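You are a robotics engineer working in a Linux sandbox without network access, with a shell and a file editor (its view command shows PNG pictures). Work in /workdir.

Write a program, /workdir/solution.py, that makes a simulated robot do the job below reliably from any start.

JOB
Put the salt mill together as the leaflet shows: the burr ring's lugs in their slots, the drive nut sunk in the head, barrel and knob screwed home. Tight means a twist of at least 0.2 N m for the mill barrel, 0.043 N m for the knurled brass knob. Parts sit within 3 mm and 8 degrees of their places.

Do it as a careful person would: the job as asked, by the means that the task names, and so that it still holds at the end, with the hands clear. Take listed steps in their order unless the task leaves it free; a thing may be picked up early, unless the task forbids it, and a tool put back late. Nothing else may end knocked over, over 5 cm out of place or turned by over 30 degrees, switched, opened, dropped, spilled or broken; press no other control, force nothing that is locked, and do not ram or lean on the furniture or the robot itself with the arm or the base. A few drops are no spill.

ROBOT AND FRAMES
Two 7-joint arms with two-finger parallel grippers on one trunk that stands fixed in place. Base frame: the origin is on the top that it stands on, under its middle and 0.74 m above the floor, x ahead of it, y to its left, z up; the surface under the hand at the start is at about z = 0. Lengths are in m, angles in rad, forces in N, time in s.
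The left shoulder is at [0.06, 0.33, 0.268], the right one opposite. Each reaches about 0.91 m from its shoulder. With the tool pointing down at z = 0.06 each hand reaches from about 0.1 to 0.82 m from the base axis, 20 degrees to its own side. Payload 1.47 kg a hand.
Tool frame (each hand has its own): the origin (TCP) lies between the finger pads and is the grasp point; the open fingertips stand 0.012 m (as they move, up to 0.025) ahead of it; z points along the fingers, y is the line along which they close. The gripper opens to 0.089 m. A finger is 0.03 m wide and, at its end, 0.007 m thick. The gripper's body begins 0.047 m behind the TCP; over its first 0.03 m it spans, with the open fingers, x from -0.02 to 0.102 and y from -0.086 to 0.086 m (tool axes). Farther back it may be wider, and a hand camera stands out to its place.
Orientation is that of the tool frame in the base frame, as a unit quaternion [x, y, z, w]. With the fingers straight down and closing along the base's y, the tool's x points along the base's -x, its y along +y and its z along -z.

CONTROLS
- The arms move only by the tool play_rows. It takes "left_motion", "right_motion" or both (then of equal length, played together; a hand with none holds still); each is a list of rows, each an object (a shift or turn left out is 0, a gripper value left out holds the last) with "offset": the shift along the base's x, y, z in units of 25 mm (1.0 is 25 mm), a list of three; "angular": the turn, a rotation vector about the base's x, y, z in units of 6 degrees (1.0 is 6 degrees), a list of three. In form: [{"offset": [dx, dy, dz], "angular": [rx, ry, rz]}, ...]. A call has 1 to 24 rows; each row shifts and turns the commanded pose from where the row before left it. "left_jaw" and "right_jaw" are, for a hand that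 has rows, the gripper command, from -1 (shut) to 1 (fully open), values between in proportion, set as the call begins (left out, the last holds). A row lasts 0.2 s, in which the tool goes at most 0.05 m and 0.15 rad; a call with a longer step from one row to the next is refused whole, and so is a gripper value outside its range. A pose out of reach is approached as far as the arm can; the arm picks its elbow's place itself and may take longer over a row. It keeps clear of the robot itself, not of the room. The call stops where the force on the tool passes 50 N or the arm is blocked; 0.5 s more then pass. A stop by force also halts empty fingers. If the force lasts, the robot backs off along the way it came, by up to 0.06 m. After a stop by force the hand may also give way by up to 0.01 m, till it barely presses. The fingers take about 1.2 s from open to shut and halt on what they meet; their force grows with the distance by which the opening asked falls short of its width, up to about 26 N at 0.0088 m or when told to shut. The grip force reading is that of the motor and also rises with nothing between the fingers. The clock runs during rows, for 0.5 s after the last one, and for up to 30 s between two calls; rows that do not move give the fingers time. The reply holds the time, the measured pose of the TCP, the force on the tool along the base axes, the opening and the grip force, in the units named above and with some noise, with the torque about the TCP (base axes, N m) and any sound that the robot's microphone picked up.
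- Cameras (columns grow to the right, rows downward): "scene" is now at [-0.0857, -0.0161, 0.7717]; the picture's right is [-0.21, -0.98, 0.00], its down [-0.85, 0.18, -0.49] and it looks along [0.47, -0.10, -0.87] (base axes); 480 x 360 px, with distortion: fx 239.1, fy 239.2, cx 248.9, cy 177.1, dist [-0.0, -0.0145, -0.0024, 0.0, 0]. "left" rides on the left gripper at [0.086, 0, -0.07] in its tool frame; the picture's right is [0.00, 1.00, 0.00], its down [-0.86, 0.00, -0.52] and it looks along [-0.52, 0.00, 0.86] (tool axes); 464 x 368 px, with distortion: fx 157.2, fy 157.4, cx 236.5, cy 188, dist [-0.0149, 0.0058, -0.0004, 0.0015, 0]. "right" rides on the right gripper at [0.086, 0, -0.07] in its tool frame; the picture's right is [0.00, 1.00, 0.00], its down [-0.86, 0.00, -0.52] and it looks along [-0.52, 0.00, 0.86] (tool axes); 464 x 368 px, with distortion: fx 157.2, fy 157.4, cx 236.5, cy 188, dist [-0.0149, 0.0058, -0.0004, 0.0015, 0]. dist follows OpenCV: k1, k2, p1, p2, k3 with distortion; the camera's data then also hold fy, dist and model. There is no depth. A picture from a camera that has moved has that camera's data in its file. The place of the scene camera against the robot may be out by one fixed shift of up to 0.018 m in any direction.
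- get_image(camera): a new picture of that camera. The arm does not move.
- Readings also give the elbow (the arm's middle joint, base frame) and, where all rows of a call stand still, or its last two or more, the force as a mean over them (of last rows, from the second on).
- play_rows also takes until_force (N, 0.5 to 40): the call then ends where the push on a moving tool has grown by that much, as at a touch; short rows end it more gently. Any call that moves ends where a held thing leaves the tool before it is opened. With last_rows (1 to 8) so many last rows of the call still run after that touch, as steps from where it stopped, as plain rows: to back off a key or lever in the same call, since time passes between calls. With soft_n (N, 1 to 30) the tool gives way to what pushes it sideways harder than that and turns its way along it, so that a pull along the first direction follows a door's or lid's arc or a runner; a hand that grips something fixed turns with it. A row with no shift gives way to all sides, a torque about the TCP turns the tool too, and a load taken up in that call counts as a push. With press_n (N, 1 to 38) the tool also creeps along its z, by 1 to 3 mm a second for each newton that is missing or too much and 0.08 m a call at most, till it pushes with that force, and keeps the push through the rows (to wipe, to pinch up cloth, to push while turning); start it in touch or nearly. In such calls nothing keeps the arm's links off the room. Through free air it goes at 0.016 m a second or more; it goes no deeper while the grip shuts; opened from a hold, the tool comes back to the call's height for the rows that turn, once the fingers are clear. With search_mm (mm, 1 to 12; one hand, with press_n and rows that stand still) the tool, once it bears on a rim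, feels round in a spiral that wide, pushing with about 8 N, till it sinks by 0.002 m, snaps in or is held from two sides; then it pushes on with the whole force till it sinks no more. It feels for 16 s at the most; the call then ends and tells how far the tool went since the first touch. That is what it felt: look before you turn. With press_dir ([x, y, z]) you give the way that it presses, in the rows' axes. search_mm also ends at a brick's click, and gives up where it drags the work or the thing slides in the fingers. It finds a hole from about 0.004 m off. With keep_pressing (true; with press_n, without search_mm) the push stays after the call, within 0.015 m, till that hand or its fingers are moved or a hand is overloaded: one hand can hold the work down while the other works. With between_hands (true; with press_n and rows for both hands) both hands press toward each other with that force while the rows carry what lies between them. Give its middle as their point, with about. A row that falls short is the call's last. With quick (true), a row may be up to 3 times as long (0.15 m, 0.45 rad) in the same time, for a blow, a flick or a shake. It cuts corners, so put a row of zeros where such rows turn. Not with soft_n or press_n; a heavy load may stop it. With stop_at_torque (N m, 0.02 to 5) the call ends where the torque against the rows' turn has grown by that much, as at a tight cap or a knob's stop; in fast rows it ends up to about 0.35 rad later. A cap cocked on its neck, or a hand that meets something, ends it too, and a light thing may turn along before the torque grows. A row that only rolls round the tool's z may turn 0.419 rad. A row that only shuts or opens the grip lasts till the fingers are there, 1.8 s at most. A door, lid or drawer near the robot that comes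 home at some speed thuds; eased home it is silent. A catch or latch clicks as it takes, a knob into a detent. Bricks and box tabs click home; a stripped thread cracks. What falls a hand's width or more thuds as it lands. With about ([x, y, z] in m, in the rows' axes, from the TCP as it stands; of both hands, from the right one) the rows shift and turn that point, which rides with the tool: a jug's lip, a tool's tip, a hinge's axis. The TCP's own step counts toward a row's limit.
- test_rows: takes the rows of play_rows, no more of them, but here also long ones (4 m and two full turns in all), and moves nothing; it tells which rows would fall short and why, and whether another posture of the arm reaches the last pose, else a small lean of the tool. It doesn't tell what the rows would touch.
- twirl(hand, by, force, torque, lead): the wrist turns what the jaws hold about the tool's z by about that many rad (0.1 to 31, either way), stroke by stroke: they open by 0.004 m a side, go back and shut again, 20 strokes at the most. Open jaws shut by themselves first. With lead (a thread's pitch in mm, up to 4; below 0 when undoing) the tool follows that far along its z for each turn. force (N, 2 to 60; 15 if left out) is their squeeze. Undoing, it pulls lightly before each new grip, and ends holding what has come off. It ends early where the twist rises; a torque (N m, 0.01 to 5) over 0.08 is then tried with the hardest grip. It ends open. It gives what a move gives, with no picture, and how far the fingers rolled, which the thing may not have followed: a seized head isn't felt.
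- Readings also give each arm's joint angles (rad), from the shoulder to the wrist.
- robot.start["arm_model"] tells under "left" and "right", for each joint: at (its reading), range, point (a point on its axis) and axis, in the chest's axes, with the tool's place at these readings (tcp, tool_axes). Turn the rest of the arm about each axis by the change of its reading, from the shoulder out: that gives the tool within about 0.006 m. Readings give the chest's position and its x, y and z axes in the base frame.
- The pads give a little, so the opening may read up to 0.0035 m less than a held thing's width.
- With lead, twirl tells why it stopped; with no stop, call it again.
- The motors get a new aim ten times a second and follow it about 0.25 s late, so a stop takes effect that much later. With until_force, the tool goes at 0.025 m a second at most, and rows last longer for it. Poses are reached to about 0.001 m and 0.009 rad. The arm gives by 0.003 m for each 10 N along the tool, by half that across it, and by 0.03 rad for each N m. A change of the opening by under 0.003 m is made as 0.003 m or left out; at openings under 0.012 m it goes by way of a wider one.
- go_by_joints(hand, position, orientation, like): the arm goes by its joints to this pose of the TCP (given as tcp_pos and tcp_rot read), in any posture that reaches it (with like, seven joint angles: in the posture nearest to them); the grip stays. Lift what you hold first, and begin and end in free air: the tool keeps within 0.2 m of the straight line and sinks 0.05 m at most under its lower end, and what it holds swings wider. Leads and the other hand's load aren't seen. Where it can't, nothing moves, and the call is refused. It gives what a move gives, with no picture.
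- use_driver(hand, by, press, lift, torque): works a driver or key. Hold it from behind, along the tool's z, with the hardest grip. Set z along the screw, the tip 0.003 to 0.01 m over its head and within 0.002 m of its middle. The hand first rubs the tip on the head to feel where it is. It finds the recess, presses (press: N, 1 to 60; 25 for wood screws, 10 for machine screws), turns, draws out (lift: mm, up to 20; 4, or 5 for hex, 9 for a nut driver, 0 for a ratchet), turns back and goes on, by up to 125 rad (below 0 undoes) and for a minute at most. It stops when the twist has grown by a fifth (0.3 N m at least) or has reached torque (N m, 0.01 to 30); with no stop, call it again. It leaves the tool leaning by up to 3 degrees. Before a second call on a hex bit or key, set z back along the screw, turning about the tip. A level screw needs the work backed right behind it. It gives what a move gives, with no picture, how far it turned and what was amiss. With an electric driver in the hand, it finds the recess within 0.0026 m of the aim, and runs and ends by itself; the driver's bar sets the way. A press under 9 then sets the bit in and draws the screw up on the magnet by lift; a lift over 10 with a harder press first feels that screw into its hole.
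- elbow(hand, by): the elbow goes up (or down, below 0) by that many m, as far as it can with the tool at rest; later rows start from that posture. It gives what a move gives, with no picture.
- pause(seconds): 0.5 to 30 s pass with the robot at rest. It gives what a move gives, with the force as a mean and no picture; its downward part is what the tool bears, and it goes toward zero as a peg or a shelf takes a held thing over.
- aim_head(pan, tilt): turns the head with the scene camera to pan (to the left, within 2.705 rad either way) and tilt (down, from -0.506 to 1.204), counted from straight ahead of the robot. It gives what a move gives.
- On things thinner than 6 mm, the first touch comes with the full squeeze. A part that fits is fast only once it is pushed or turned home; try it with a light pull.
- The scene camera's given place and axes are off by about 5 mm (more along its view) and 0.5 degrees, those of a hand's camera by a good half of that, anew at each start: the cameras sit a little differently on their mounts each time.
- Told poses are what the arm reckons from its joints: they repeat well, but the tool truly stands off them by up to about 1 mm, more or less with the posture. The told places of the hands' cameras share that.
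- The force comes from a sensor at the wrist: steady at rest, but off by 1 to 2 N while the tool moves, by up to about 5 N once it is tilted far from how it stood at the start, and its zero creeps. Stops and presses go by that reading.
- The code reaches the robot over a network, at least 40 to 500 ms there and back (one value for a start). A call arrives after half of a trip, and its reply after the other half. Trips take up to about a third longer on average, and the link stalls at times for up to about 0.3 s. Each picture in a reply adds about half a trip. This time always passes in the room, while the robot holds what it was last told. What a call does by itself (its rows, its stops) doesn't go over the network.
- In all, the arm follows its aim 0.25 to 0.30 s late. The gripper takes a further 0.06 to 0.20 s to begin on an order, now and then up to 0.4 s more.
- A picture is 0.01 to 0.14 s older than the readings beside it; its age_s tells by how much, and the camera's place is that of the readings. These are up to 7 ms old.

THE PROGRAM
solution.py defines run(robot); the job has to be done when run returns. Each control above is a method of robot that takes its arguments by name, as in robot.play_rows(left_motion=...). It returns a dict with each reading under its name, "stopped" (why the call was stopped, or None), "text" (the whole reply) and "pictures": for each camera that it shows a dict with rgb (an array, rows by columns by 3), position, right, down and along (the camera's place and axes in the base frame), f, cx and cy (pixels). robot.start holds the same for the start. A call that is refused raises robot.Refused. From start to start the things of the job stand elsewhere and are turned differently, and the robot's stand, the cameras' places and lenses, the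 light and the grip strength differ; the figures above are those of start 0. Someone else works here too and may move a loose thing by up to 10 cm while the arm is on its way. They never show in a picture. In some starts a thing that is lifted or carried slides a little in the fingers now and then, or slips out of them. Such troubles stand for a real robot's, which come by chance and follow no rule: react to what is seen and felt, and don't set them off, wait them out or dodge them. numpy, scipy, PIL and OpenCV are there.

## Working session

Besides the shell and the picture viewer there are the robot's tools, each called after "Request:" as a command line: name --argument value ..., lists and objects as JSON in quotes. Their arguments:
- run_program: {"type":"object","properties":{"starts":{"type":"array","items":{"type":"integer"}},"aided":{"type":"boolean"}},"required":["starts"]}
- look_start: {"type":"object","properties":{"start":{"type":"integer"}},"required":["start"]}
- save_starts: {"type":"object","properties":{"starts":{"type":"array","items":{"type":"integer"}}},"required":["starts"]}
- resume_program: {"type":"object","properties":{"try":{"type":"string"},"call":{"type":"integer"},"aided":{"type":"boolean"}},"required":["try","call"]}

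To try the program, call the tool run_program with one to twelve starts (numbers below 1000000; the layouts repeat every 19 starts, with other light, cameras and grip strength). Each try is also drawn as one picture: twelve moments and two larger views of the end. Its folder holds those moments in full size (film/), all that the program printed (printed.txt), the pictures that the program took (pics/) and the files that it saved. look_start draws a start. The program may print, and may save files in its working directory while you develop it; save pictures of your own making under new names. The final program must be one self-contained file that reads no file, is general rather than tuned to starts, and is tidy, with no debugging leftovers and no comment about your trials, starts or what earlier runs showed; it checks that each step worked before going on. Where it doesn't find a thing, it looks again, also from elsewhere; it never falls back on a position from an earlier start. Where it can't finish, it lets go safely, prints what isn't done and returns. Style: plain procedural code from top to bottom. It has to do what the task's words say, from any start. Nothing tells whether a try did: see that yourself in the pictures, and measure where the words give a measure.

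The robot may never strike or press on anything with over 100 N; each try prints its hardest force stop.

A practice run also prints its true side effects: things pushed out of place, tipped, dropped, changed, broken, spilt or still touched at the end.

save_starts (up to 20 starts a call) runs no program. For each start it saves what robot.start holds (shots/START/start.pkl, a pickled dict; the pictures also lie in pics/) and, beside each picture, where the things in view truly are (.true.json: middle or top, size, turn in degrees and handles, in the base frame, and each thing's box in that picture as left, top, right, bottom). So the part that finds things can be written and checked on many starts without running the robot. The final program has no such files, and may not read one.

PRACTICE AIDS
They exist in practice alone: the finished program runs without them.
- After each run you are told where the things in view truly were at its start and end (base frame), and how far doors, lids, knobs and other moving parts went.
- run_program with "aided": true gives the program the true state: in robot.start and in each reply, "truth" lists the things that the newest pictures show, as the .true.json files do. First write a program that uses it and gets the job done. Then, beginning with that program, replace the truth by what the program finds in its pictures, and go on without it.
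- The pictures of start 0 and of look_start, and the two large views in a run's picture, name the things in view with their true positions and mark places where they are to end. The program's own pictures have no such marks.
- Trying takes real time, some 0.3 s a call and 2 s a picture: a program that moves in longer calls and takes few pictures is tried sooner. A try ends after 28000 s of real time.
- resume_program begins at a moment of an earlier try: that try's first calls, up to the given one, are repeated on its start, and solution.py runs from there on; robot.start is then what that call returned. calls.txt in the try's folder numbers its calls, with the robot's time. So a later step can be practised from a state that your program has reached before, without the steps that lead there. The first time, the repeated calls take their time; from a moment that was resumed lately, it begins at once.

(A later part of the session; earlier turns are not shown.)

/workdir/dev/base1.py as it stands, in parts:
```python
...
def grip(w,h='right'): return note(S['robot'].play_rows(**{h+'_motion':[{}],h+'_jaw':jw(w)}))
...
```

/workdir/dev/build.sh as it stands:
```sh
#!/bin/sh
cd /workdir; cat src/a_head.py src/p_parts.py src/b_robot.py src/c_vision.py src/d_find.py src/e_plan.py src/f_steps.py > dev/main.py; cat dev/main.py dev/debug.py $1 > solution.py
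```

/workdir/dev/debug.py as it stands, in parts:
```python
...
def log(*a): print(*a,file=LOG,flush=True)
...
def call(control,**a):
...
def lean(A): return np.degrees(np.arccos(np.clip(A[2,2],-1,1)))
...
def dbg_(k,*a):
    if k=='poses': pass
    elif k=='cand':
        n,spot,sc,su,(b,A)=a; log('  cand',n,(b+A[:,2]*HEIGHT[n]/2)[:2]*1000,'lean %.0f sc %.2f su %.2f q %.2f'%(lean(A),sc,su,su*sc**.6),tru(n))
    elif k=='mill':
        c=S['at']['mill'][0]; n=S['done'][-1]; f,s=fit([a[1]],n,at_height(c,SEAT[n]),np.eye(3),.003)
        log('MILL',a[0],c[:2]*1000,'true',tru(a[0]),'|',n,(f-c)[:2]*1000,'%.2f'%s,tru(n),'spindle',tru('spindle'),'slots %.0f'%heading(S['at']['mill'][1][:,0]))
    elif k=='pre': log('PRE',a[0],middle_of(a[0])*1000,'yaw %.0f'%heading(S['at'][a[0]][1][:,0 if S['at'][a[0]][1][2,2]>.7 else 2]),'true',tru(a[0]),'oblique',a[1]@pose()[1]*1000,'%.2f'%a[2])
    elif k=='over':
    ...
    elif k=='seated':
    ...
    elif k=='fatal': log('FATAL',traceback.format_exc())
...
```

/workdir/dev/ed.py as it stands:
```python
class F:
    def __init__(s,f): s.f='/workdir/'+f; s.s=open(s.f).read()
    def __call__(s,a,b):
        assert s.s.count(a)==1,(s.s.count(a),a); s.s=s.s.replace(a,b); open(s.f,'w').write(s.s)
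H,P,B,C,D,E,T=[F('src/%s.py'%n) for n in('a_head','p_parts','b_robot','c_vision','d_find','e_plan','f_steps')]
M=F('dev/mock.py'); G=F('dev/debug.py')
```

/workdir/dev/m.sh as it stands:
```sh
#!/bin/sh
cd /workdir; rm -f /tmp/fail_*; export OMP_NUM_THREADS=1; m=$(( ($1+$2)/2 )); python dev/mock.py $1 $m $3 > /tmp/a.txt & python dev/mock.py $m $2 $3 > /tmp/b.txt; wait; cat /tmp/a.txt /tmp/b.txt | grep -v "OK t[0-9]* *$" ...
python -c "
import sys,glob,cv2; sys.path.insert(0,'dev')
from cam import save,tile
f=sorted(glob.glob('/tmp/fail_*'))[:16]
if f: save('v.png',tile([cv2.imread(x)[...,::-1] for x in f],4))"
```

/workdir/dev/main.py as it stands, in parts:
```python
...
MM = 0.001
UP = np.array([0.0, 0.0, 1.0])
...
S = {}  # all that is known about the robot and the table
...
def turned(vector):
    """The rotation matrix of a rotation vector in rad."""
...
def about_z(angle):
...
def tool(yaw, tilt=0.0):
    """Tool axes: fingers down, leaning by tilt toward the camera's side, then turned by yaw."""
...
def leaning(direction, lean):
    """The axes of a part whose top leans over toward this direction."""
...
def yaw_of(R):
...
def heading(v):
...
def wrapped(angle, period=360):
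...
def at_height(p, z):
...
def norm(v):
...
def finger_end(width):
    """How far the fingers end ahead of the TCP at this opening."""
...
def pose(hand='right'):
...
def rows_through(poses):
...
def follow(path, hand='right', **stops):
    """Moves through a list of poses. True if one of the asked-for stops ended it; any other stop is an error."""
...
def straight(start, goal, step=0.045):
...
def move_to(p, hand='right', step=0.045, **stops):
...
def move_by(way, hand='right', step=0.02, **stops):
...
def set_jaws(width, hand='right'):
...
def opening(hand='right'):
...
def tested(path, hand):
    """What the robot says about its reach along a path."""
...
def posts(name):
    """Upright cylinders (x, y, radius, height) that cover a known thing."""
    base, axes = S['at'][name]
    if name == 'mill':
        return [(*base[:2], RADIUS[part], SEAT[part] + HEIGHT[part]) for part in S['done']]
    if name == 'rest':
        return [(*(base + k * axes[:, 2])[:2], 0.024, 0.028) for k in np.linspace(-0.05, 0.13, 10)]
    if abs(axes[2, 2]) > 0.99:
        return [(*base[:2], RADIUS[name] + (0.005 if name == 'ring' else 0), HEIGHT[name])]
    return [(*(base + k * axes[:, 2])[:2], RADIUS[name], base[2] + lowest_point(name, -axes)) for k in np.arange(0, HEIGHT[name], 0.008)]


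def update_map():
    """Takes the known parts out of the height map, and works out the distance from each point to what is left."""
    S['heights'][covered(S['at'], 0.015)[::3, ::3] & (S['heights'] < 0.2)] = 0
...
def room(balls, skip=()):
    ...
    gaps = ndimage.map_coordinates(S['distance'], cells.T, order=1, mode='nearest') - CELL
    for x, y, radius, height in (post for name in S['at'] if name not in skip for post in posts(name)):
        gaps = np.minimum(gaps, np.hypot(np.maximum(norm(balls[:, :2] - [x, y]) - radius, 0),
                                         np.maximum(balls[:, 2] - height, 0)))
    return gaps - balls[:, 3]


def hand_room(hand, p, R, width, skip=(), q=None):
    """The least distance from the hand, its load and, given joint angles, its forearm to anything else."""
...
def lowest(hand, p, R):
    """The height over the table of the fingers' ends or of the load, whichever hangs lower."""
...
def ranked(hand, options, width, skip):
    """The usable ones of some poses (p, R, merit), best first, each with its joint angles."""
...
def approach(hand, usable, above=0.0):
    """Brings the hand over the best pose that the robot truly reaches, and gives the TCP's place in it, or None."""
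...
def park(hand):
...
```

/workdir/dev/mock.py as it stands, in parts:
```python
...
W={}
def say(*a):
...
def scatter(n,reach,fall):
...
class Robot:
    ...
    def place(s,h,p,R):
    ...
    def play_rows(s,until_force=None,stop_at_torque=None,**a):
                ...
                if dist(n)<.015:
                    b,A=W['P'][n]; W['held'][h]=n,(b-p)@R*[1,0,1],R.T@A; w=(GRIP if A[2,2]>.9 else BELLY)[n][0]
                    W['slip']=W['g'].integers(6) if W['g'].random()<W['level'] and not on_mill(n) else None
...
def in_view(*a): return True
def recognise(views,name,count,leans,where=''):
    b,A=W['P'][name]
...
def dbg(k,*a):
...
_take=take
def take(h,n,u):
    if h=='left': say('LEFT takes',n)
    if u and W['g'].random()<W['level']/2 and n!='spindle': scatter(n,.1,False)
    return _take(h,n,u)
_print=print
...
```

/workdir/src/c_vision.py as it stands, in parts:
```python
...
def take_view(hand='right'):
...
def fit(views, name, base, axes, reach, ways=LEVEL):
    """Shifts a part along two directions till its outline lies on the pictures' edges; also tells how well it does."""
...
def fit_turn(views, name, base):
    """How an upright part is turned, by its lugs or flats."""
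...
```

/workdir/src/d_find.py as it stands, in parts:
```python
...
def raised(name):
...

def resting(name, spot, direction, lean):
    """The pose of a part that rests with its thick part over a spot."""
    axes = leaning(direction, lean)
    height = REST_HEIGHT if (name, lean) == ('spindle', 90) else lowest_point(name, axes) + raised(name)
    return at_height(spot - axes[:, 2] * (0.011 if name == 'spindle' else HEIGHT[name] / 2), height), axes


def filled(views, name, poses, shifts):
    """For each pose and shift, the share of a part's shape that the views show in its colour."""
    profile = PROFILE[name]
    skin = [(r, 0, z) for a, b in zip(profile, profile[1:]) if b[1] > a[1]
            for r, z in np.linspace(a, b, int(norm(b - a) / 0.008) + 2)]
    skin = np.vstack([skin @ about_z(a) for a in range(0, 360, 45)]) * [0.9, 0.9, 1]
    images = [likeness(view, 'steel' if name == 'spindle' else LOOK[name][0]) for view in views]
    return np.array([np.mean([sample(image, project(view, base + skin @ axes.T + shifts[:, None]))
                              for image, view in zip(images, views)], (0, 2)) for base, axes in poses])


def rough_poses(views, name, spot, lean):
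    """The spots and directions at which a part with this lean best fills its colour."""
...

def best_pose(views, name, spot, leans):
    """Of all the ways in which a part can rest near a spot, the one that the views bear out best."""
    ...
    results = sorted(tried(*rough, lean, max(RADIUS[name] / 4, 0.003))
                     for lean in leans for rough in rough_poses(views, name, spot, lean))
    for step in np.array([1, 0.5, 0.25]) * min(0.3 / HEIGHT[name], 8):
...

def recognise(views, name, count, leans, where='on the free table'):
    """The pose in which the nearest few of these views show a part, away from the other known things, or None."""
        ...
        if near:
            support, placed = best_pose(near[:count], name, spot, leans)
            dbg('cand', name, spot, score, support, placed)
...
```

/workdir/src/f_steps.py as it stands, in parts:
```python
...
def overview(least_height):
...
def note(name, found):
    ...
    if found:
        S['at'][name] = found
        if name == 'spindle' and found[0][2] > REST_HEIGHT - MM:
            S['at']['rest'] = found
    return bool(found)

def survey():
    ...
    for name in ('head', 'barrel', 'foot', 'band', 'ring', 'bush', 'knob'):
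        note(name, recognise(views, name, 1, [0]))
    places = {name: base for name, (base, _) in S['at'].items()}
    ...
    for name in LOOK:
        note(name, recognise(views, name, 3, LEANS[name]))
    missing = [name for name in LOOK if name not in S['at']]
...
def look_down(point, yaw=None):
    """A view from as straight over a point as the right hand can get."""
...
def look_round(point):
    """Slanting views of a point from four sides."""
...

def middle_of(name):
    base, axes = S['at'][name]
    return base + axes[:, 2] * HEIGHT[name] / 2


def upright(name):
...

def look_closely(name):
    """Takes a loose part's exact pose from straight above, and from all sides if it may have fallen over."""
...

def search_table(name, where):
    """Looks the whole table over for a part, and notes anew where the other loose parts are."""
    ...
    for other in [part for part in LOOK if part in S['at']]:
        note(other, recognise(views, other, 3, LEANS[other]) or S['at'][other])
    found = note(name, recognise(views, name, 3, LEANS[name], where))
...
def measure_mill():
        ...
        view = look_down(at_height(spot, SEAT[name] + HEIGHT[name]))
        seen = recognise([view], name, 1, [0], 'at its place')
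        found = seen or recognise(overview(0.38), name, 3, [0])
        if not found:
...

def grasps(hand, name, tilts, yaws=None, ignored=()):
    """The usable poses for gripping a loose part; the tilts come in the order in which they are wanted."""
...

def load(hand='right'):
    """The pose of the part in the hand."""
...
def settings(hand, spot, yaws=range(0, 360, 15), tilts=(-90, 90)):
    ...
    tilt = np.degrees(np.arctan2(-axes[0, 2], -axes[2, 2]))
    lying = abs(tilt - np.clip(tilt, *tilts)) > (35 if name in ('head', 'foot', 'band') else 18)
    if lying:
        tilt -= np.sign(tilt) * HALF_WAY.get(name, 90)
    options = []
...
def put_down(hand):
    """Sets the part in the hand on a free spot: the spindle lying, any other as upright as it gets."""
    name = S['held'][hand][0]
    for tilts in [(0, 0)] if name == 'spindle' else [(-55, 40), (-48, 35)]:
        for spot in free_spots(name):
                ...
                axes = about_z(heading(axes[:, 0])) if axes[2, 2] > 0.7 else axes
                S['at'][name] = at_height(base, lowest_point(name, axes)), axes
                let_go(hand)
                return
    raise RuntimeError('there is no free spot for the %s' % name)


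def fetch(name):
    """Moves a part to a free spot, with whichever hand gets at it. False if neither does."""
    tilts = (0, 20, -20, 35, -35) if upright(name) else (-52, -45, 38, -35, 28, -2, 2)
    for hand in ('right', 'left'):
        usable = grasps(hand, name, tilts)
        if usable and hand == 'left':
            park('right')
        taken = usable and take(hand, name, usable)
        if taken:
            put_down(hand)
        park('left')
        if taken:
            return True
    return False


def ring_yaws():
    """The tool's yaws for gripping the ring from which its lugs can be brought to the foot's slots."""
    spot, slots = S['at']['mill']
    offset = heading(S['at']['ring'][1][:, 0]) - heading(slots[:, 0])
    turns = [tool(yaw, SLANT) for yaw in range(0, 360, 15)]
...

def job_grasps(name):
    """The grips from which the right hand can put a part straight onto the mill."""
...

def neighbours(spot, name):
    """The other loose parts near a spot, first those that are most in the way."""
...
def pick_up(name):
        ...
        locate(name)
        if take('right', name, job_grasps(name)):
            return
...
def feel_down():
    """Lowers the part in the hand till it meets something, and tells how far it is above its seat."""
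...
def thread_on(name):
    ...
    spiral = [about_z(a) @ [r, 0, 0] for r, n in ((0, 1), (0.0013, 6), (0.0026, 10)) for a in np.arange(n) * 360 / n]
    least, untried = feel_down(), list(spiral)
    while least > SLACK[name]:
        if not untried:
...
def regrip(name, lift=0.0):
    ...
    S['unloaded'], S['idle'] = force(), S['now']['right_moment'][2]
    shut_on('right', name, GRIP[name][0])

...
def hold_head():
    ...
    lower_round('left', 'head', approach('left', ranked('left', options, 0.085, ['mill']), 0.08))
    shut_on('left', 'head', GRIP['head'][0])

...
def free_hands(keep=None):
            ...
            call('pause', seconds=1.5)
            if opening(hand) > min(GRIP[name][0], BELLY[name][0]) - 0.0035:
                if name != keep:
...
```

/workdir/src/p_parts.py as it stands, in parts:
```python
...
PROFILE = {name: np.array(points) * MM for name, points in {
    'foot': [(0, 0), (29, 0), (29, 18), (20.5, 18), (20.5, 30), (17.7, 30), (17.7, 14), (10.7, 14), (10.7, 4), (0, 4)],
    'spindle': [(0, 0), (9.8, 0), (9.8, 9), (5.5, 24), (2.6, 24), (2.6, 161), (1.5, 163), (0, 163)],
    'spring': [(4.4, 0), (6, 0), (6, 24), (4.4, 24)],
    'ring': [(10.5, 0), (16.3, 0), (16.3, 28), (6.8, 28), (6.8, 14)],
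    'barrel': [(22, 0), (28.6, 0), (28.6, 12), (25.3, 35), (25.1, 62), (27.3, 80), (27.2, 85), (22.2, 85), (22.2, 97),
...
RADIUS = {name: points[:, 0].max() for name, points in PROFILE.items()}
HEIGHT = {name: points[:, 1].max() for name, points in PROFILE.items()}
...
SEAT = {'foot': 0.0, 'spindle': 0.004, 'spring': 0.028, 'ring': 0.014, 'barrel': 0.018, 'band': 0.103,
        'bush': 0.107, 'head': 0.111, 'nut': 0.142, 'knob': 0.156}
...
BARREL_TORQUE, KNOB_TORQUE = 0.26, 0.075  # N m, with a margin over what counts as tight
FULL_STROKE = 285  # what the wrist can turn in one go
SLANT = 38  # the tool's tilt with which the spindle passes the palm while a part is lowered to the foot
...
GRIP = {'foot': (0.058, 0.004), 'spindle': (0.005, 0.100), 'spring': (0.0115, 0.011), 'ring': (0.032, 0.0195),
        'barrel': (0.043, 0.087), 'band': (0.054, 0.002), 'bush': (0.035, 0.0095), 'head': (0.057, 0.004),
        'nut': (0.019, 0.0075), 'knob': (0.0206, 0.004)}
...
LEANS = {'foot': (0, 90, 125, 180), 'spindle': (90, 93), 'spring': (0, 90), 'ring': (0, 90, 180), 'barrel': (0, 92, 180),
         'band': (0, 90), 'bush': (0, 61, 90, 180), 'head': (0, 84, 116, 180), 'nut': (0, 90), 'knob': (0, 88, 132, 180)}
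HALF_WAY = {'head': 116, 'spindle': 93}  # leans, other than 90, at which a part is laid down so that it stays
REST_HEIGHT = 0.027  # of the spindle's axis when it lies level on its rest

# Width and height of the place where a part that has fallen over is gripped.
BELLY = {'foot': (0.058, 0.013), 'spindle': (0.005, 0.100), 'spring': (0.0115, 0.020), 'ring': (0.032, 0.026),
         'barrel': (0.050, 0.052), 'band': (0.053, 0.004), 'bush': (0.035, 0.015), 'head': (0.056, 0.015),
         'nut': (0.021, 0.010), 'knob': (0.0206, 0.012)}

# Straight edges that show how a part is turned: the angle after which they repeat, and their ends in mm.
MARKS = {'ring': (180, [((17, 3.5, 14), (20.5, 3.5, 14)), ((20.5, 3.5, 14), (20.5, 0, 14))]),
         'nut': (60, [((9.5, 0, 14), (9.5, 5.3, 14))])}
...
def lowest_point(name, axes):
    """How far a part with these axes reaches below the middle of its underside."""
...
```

View /workdir/pics/v.png

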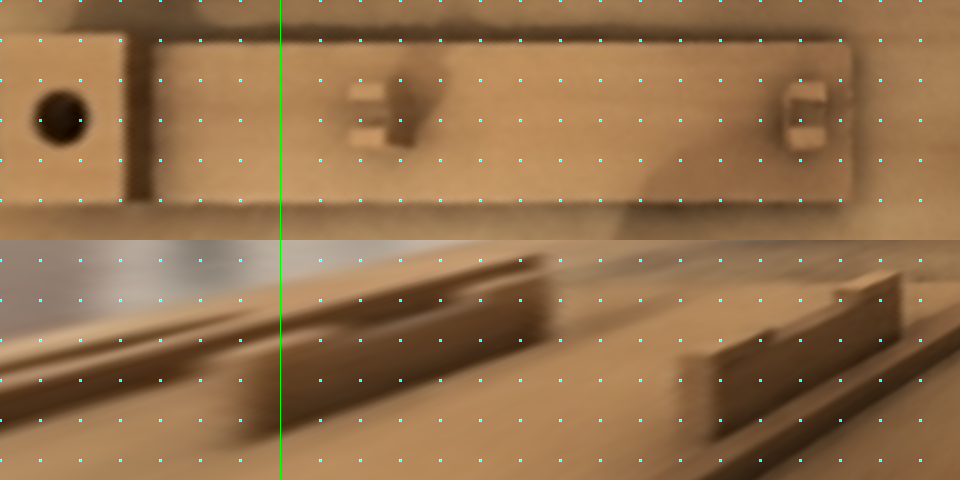

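```bash
cd /workdir; python - <<'E'
exec(open('/workdir/dev/ed.py').read())
P('''REST_HEIGHT = 0.027  # of the spindle's axis when it lies level on its rest
''','''PROPPED = (60, 65, 70, 74, 78, 81, 84, 87, 90, 93, 96, 99)  # leans of a spindle that has fallen onto other things
PLATE, SADDLES = 0.007, 0.0172  # how far the plate of the spindle's rest, and its saddles, raise a part
''')
P('''# Straight edges that show''','''# The same for gripping it from any side, only to get it out of a tight place.
ANYHOW = {name: (min(np.hypot(2 * RADIUS[name], HEIGHT[name]), 0.072), HEIGHT[name] / 2) for name in PROFILE}
ANYHOW['spindle'] = 0.02, 0.06
LONG = ('spindle', 'spring', 'barrel')  # these line up with the fingers as they shut

# Straight edges that show''')
D('''def resting(name, spot, direction, lean):
    """The pose of a part that rests with its thick part over a spot."""
    axes = leaning(direction, lean)
    height = REST_HEIGHT if (name, lean) == ('spindle', 90) else lowest_point(name, axes) + raised(name)
    return at_height(spot - axes[:, 2] * (0.011 if name == 'spindle' else HEIGHT[name] / 2), height), axes
''','''def resting(name, spot, direction, lean):
    """The pose of a part that rests with its thick part on a spot."""
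    axes = leaning(direction, lean)
    base = spot - axes[:, 2] * (0.011 if name == 'spindle' else HEIGHT[name] / 2)
    return at_height(base, spot[2] + lowest_point(name, axes)), axes


def ways_to_rest(name, spot):
    """The leans that a part may have near a spot, each with the height of what it rests on."""
    if name in S['done']:
        return [(0, SEAT[name])]
    if name == 'spindle' and name in S['fallen']:
        return [(lean, z) for z in (0, PLATE, SADDLES) for lean in PROPPED if np.radians(lean - 94) * HEIGHT[name] < z]
    if name == 'spindle':
        return [(90, SADDLES), (93, 0)]
    by_rest = name in S['fallen'] and 'rest' in S['at'] and norm(posts('rest')[:, :2] - spot[:2]).min() < 0.02
    return [(lean, z) for lean in LEANS[name] for z in ([0, PLATE] if by_rest else [0])]
''')
D('''def best_pose(views, name, spot, leans):''','''def best_pose(views, name, spot):''')
D('''for lean in leans for rough in rough_poses(views, name, spot, lean))''','''for lean, z in ways for rough in rough_poses(views, name, at_height(spot, z), lean))''')
D('''def best_pose(views, name, spot):
    """Of all the ways''','''def best_pose(views, name, spot, ways):
    """Of these ways''')
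D("def recognise(views, name, count, leans, where='on the free table'):","def recognise(views, name, count, where='on the free table', ways=None):")
D("best_pose(near[:count], name, spot, leans)","best_pose(near[:count], name, spot, ways or ways_to_rest(name, spot))")
E('''    if name == 'mill':
        return [(*base[:2], RADIUS[part], SEAT[part] + HEIGHT[part]) for part in S['done']]
    if name == 'rest':
        return [(*(base + k * axes[:, 2])[:2], 0.024, 0.028) for k in np.linspace(-0.05, 0.13, 10)]
    if abs(axes[2, 2]) > 0.99:
        return [(*base[:2], RADIUS[name] + (0.005 if name == 'ring' else 0), HEIGHT[name])]
    return [(*(base + k * axes[:, 2])[:2], RADIUS[name], base[2] + lowest_point(name, -axes)) for k in np.arange(0, HEIGHT[name], 0.008)]
''','''    if name == 'mill':
        row = [(0, RADIUS[part], SEAT[part] + HEIGHT[part]) for part in S['done']]
    elif name == 'rest':
        row = [(k, 0.021, PLATE) for k in np.linspace(-0.03, 0.13, 14)]
        row += [(-0.047, 0.025, 0.022), (0.03, 0.009, 0.028), (0.13, 0.009, 0.028)]
    elif abs(axes[2, 2]) > 0.99:
        row = [(0, RADIUS[name] + (0.005 if name == 'ring' else 0), base[2] + lowest_point(name, -axes))]
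    else:
        row = [(k, RADIUS[name], base[2] + lowest_point(name, -axes)) for k in np.arange(0, HEIGHT[name], 0.008)]
    return np.array([(*(base + k * axes[:, 2])[:2], radius, height) for k, radius, height in row])
''')
E('''    for x, y, radius, height in (post for name in S['at'] if name not in skip for post in posts(name)):
        gaps = np.minimum(gaps, np.hypot(np.maximum(norm(balls[:, :2] - [x, y]) - radius, 0),
                                         np.maximum(balls[:, 2] - height, 0)))
    return gaps - balls[:, 3]
''','''    known = np.vstack([np.empty((0, 4))] + [posts(name) for name in S['at'] if name not in skip])
    beside = np.hypot(balls[:, :1] - known[:, 0], balls[:, 1:2] - known[:, 1]) - known[:, 2]
    apart = np.hypot(np.maximum(beside, 0), np.maximum(balls[:, 2:3] - known[:, 3], 0))
    return np.c_[gaps, apart].min(1) - balls[:, 3]
''')
T('''        S['at'][name] = found
        if name == 'spindle' and found[0][2] > REST_HEIGHT - MM:
            S['at']['rest'] = found
''','''        S['at'][name] = found
        if name == 'spindle' and name not in S['fallen'] and found[0][2] > SADDLES:
            S['at']['rest'] = found
''')
T("recognise(views, name, 1, [0])","recognise(views, name, 1, ways=[(0, 0)])")
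T.s=T.s.replace(", LEANS[name]","").replace(", LEANS[other]","")
T("recognise([view], name, 1, [0], 'at its place')","recognise([view], name, 1, 'at its place')")
T("recognise(overview(0.38), name, 3, [0])","recognise(overview(0.38), name, 3)")
T('''def middle_of(name):
    base, axes = S['at'][name]
    return base + axes[:, 2] * HEIGHT[name] / 2
''','''def middle_of(name):
    """The middle of a part's bulk."""
    base, axes = S['at'][name]
    return base + axes[:, 2] * (0.025 if name == 'spindle' else HEIGHT[name] / 2)
''')
a=T.s.index("def grasps("); b=T.s.index("def load(")
T(T.s[a:b],'''def grasps(hand, name, grip, tilts, yaws):
    """The usable poses for gripping a loose part; the tilts come in the order in which they are wanted."""
    (base, axes), (width, height) = S['at'][name], grip
    if yaws is None and abs(axes[2, 2]) > 0.99:
        yaws = heading(axes[:, 0]) + (np.arange(30, 360, 60) if name == 'nut' else np.arange(0, 360, 15))
    options = []
    for tilt in tilts:
        side, end = np.sign(tilt), finger_end(width)
        for yaw in [heading(axes[:, 2]) + 180 * (tilt > 0)] if yaws is None else yaws:
            R = tool(yaw, tilt)
            p = base + height * axes[:, 2] - R @ ([0.008 * side, 0, end] if upright(name) else [0, 0, end - 0.008])
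            corner, back = p + R @ [0.015 * side, 0, end], R[:, 0] if abs(tilt) > 25 else UP
            askew = abs(np.sin(2 * np.radians(yaw - heading(axes[:, 2])))) * norm(axes[:2, 2])
            options.append((p + back * max(MM - corner[2], 0) / back[2], R, -0.6 * tilts.index(tilt) - askew))
    beneath = [] if base[2] - lowest_point(name, axes) < 2 * MM else ['mill' if on_mill(name) else 'rest']
    return ranked(hand, options, width + 0.016, [name, *beneath])


def on_mill(name):
    return 'mill' in S['at'] and norm((S['at'][name][0] - S['at']['mill'][0])[:2]) < RADIUS['foot']


def lower_round(hand, name, p):
    """Lowers the open fingers round a part."""
    if p is None:
        raise RuntimeError('the %s hand cannot get at the %s' % (hand, name))
    if move_to(p, hand, 0.005, until_force=5) and pose(hand)[0][2] > p[2] + 0.002:
        raise RuntimeError('the fingers met something on their way to the %s' % name)


def shut_on(hand, name, least, most):
    set_jaws(0, hand)
    if not max(least - 0.004, EMPTY) < opening(hand) < most + 0.004:
        raise RuntimeError('the grip on the %s failed' % name)


def take(hand, name, tilts, yaws=None, anyhow=False):
    """Grips a loose part and lifts it clear. False if the hand gets to no grip with these tilts and yaws."""
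    base, axes = S['at'][name]
    width, height = (ANYHOW if anyhow else GRIP if upright(name) else BELLY)[name]
    usable = grasps(hand, name, (width, height), tilts, yaws)
    if not usable:
        return False
    park('right' if hand == 'left' else 'left')
    set_jaws(width + 0.016, hand)
    p = approach(hand, usable, 0.04)
    if p is None:
        return False
    found, support = fit([take_view(hand)], name, base, axes, 0.009)
    dbg('pre', name, found - base, support)
    if norm(found - base) > (0.009 if hand == 'left' or anyhow else 0.0035) or support < 0.15:
        raise RuntimeError('the %s is no longer where it was' % name)
    lower_round(hand, name, p)
    shut_on(hand, name, 0 if anyhow else width, width if upright(name) else width + 0.008)
    p, R = pose(hand)
    gripped = S['at'].pop(name)[0] + height * axes[:, 2]
    if anyhow and name not in LONG:
        height, axes = lowest_point(name, axes) + height * axes[2, 2], np.eye(3)
    elif abs(axes[2, 2]) < 0.99:
        axes = about_z(wrapped(yaw_of(R) - heading(axes[:, 2]), 180)) @ axes
    S['held'][hand] = name, (gripped - height * axes[:, 2] - p) @ R * [1, 0, 1], R.T @ axes
    move_by(0.04 * UP, hand, 0.01)
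    return True


''')
P("FULL_STROKE = 285","EMPTY = 0.0025  # shut fingers that are closer than this hold nothing\nFULL_STROKE = 285")
T("shut_on('right', name, GRIP[name][0])","shut_on('right', name, GRIP[name][0], GRIP[name][0])")
T("shut_on('left', 'head', GRIP['head'][0])","shut_on('left', 'head', GRIP['head'][0], GRIP['head'][0])")
T("opening(hand) > min(GRIP[name][0], BELLY[name][0]) - 0.0035","opening(hand) > EMPTY")
T('''    lying = abs(tilt - np.clip(tilt, *tilts)) > (35 if name in ('head', 'foot', 'band') else 18)
''','''    lying = abs(tilt - np.clip(tilt, *tilts)) > (35 if name in ('head', 'foot', 'band') else 18)
    lying = lying or name == 'spindle' and not spot[2]
''')
T("[(0, 0)] if name == 'spindle' else [(-55, 40), (-48, 35)]","(-55, 40), (-48, 35)")
T('''                S['at'][name] = at_height(base, lowest_point(name, axes)), axes
''','''                S['at'][name] = at_height(base, lowest_point(name, axes)), axes
                if not upright(name):
                    S['fallen'].add(name)
''')
a=T.s.index("def fetch("); b=T.s.index("def ring_yaws(")
T(T.s[a:b],'''def fetch(name):
    """Moves a part to a free spot with whichever hand gets at it, if possible so as to right it. False if neither does."""
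    if upright(name):
        ways = [[(0, 20, -20, 35, -35, -50)]]
    else:
        turns = np.array([a for a in range(0, 360, 15) if name not in LONG or abs(wrapped(a, 180)) <= 30])
        ways = [[(-52, -45, 38, -35, 28, -2, 2)],
                [(0, 20, -20, 35, -35, -50), heading(S['at'][name][1][:, 2]) + turns, True]]
    for way in ways:
        for hand in ('right', 'left'):
            taken = take(hand, name, *way)
            if taken:
                put_down(hand)
            park('left')
            if taken:
                return True
    return False


''')
a=T.s.index("def job_grasps("); b=T.s.index("def neighbours(")
T(T.s[a:b],'''def take_for_mill(name):
    """Takes a part so that the right hand can put it straight onto the mill, if there is such a grip."""
    base, axes = S['at'][name]
    if upright(name):
        return take('right', name, [SLANT if name in ('spindle', 'spring', 'ring') else 0],
                    ring_yaws() if name == 'ring' else None)
    if name == 'spindle' and abs(axes[2, 2]) < 0.06:
        return take('right', name, (-38, -45, -28, -18, 15, 25))
    return name == 'spring' and take('right', name, (-50, -45))


''')
T("    base, axes = S['at'][name]\n    if upright(name):\n        return take(","    if upright(name):\n        return take(")
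T("name == 'spindle' and abs(axes[2, 2]) < 0.06","name == 'spindle' and abs(S['at'][name][1][2, 2]) < 0.06")
T("take('right', name, job_grasps(name))","take_for_mill(name)")
T('''    least, untried = feel_down(), list(spiral)
''','''    if name == 'spindle':  # if it has turned in the fingers, its cone is far off along one line
        yaw = yaw_of(pose()[1])
        spiral[7:] = [about_z(yaw) @ [x, y, 0] for y in (0, 0.0013, -0.0013) for x in np.linspace(-0.009, 0.009, 16)]
    least, untried = feel_down(), list(spiral)
''')
M("def recognise(views,name,count,leans,where=''):","def recognise(views,name,count,where='',ways=None):")
M('''def take(h,n,u):
    if h=='left': say('LEFT takes',n)
    if u and W['g'].random()<W['level']/2 and n!='spindle': scatter(n,.1,False)
    return _take(h,n,u)''','''def take(h,n,*u):
    if W['g'].random()<W['level']/3 and n!='spindle': scatter(n,.1,False)
    r=_take(h,n,*u)
    if r and (h=='left' or len(u)>2): say(h,'takes',n,u[2:])
    return r''')
M('''b,A=W['P'][n]; W['held'][h]=n,(b-p)@R*[1,0,1],R.T@A; w=''','''b,A=W['P'][n]; k=np.clip((c-b)@A[:,2],0,HEIGHT[n]); g=b+k*A[:,2]
                    if n in LONG and abs(A[2,2])<.9: A=about_z(wrapped(yaw_of(R)-heading(A[:,2]),180))@A
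                    W['held'][h]=n,(g-p)@R*[1,0,1]-k*A[:,2]@R,R.T@A; w=''')
G("middle_of(a[0])*1000,'yaw","(S['at'][a[0]][0]+S['at'][a[0]][1][:,2]*HEIGHT[a[0]]/2)*1000,'lean %.0f'%lean(S['at'][a[0]][1]),'yaw")
E
sh dev/build.sh; time sh dev/m.sh 0 19 0 300; time sh dev/m.sh 100 157 0.15
```

```text
0
0Traceback (most recent call last):
  File "/workdir/dev/mock.py", line 169, in <module>
    for seed in range(int(sys.argv[1]),int(sys.argv[2])): trial(seed,float(sys.argv[3]))
                                                          ~~~~~^^^^^^^^^^^^^^^^^^^^^^^^^
  File "/workdir/dev/mock.py", line 151, in trial
    W['P'][n]=at_height(c-A[:,2]*HEIGHT[n]/2,REST_HEIGHT if n=='spindle' else lowest_point(n,A)),A
                                             ^^^^^^^^^^^
NameError: name 'REST_HEIGHT' is not defined
Traceback (most recent call last):
  File "/workdir/dev/mock.py", line 169, in <module>
    for seed in range(int(sys.argv[1]),int(sys.argv[2])): trial(seed,float(sys.argv[3]))
                                                          ~~~~~^^^^^^^^^^^^^^^^^^^^^^^^^
  File "/workdir/dev/mock.py", line 151, in trial
    W['P'][n]=at_height(c-A[:,2]*HEIGHT[n]/2,REST_HEIGHT if n=='spindle' else lowest_point(n,A)),A
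                                             ^^^^^^^^^^^
NameError: name 'REST_HEIGHT' is not defined

real	0m0.905s
user	0m1.277s
sys	0m0.125s
Traceback (most recent call last):
  File "/workdir/dev/mock.py", line 169, in <module>
    for seed in range(int(sys.argv[1]),int(sys.argv[2])): trial(seed,float(sys.argv[3]))
                                                          ~~~~~^^^^^^^^^^^^^^^^^^^^^^^^^
  File "/workdir/dev/mock.py", line 151, in trial
    W['P'][n]=at_height(c-A[:,2]*HEIGHT[n]/2,REST_HEIGHT if n=='spindle' else lowest_point(n,A)),A
                                             ^^^^^^^^^^^
NameError: name 'REST_HEIGHT' is not defined
Traceback (most recent call last):
  File "/workdir/dev/mock.py", line 169, in <module>
    for seed in range(int(sys.argv[1]),int(sys.argv[2])): trial(seed,float(sys.argv[3]))
                                                          ~~~~~^^^^^^^^^^^^^^^^^^^^^^^^^
  File "/workdir/dev/mock.py", line 151, in trial
    W['P'][n]=at_height(c-A[:,2]*HEIGHT[n]/2,REST_HEIGHT if n=='spindle' else lowest_point(n,A)),A
                                             ^^^^^^^^^^^
NameError: name 'REST_HEIGHT' is not defined

real	0m0.879s
user	0m1.168s
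sys	0m0.124s
```

```bash
cd /workdir; python - <<'E'
exec(open('/workdir/dev/ed.py').read())
M("REST_HEIGHT",".027")
a=T.s.index("def look_closely("); b=T.s.index("def search_table(")
T(T.s[a:b],'''def as_laid_out(name):
    return upright(name) or name == 'spindle' and S['at'][name][0][2] > SADDLES


def look_closely(name):
    """Takes a loose part's exact pose from straight above, and from all sides if it may have fallen over."""
    for _ in range(3):
        spot = at_height(middle_of(name), posts(name)[0, 3])
        views = [look_down(spot)]
        if (name in S['fallen'] or not as_laid_out(name)
                or name == 'spring' and fit(views, name, *S['at'][name], 0.008)[1] < 0.45):
            views += look_round(spot)
        if not note(name, recognise(views, name, len(views), 'at its place')):
            return False
        if norm((middle_of(name) - spot)[:2]) < 0.015 and (len(views) > 1 or as_laid_out(name)):
            if name in MARKS and upright(name):
                S['at'][name] = S['at'][name][0], fit_turn(views[:1], name, S['at'][name][0])
            return True
    return False


''')
E
sh dev/build.sh; time sh dev/m.sh 0 19 0 300
```

```text
0 L0 OK t1007 fetch foot True; fetch barrel True 
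1 L1 OK t966 fetch foot True 
2 L2 OK t1073 fetch spring False; fetch band True; make_room spring ; set spring at lean 7; fetch spring True 
3 L3 OK t1076 fetch foot True; fetch nut True; make_room ring ; trouble there was no room round the mill; fetch head True 
4 L4 OK t960 fetch foot True 
5 L5 OK t966 fetch foot True 
6 L6 OK t968 fetch foot True 
7 L7 OK t1092 fetch foot True; fetch barrel True; fetch band True; fetch bush True 
8 L8 OK t1031 fetch foot True; fetch bush True; fetch knob True 
9 L9 OK t977 fetch foot True 
10 L10 OK t1000 fetch foot True; fetch band True 
12 L12 OK t1032 fetch foot True; fetch barrel True; fetch head True 
13 L13 OK t1061 fetch foot True; fetch spring True; fetch bush True 
14 L14 OK t977 fetch foot True 
15 L15 OK t1020 fetch foot True; fetch barrel True 
16Traceback (most recent call last):
  File "/workdir/dev/mock.py", line 169, in <module>
    for seed in range(int(sys.argv[1]),int(sys.argv[2])): trial(seed,float(sys.argv[3]))
                                                          ~~~~~^^^^^^^^^^^^^^^^^^^^^^^^^
  File "/workdir/dev/mock.py", line 150, in trial
    A=leaning(heading(c-T['rest']['centre']),90) if n=='spindle' else leaning(t['yaw'],t['tilt'])
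                        ~^^^^^^^^
KeyError: 'rest'

real	1m40.737s
user	2m54.702s
sys	0m0.817s
```

```bash
cd /workdir; time sh dev/m.sh 100 138 0.15
```

```text
107 L12 OK t1362 OUT OF REACH right [0.22 0.02 0.23] ['wrap', 'fetch', 'put_down', 'approach', 'travel', 'follow']; trouble a pose is out of reach 
127 L13 FAIL t1912 FELL knob 180 [359.87  78.62]; MOVED knob [329.81  -6.37]; MOVED knob [329.81  -6.37]; trouble the knob is no longer where it was 
21Traceback (most recent call last):
  File "/workdir/dev/mock.py", line 169, in <module>
    for seed in range(int(sys.argv[1]),int(sys.argv[2])): trial(seed,float(sys.argv[3]))
                                                          ~~~~~^^^^^^^^^^^^^^^^^^^^^^^^^
  File "/workdir/dev/mock.py", line 150, in trial
    A=leaning(heading(c-T['rest']['centre']),90) if n=='spindle' else leaning(t['yaw'],t['tilt'])
                        ~^^^^^^^^
KeyError: 'rest'
Traceback (most recent call last):
  File "/workdir/dev/mock.py", line 169, in <module>
    for seed in range(int(sys.argv[1]),int(sys.argv[2])): trial(seed,float(sys.argv[3]))
                                                          ~~~~~^^^^^^^^^^^^^^^^^^^^^^^^^
  File "/workdir/dev/mock.py", line 150, in trial
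    A=leaning(heading(c-T['rest']['centre']),90) if n=='spindle' else leaning(t['yaw'],t['tilt'])
                        ~^^^^^^^^
KeyError: 'rest'

real	3m9.844s
user	6m13.073s
sys	0m2.736s
```

```bash
cd /workdir; python - <<'E'
exec(open('/workdir/dev/ed.py').read())
M("heading(c-T['rest']['centre'])","t['yaw']+180")
M("W['level']/3 and","W['level']/4 and")
T("setbacks < 6","setbacks < 10")
E
cat > dev/x20.py <<'E'

# test harness: lets go of parts in mid-carry, to practise the recovery
G=np.random.default_rng(); PLAN={n:G.choice(['lift','swing','swing','over'],p=[.35,.25,.25,.15]) for n in PROFILE if n=='spindle' and G.random()<.7 or G.random()<.45}
def drop(hand,stage):
    if not S['held'][hand] or PLAN.get(S['held'][hand][0])!=stage: return
    n=S['held'][hand][0]; del PLAN[n]; p,R=S['aim'][hand]
    if stage=='over' and n in('barrel','head'): return
    for k in range(20):
        Q=turned(R[:,1]*G.uniform(-.6,.6)*(.3 if n=='spindle' or stage=='over' else 1))@R; a=p+(.02*UP if stage!='over' else 0); b=a+about_z(G.uniform(0,360))@[.04 if stage!='over' else .002,0,0]
        if min(hand_room(hand,x,Q,opening(hand)+.02) for x in(a,b))>.008 and lowest(hand,a,Q)>.01 and 'every row' in tested([(a,Q),(b,Q)],hand): break
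    else: a=b=p; Q=R
    follow(straight((p,R),(a,Q)),hand); log('DROP',n,stage)
    call('play_rows',**{hand+'_motion':rows_through([(a,Q)]+straight((a,Q),(b,Q),.015)),hand+'_jaw':float(min(1,(opening(hand)+.02)/.0445-1))})
    S['aim'][hand]=b,Q; call('pause',seconds=1); S['held'][hand]=None; S['fallen'].add(n)
    raise RuntimeError('test')
_swing,_take,_cbl=swing,take,check_before_lowering
def swing(hand,*a): _swing(hand,*a); drop(hand,'swing')
def take(hand,*a):
    r=_take(hand,*a); drop(hand,'lift'); return r
def check_before_lowering(n): drop('right','over'); _cbl(n)
_print=print
def print(*a,**k):
    if k or not str(a[0]).endswith('test'): _print(*([str(a[0])[:70]] if not k else a),**k)
E
sh dev/m.sh 16 20 0; sh dev/m.sh 140 178 0.15; sh dev/build.sh dev/x20.py
```

```text
16 L16 OK t1026 fetch foot True; fetch bush True 
17 L17 OK t974 fetch foot True 
18 L18 OK t1007 fetch foot True; fetch head True 
19 L0 OK t1006 fetch foot True; fetch barrel True 
4
38
```

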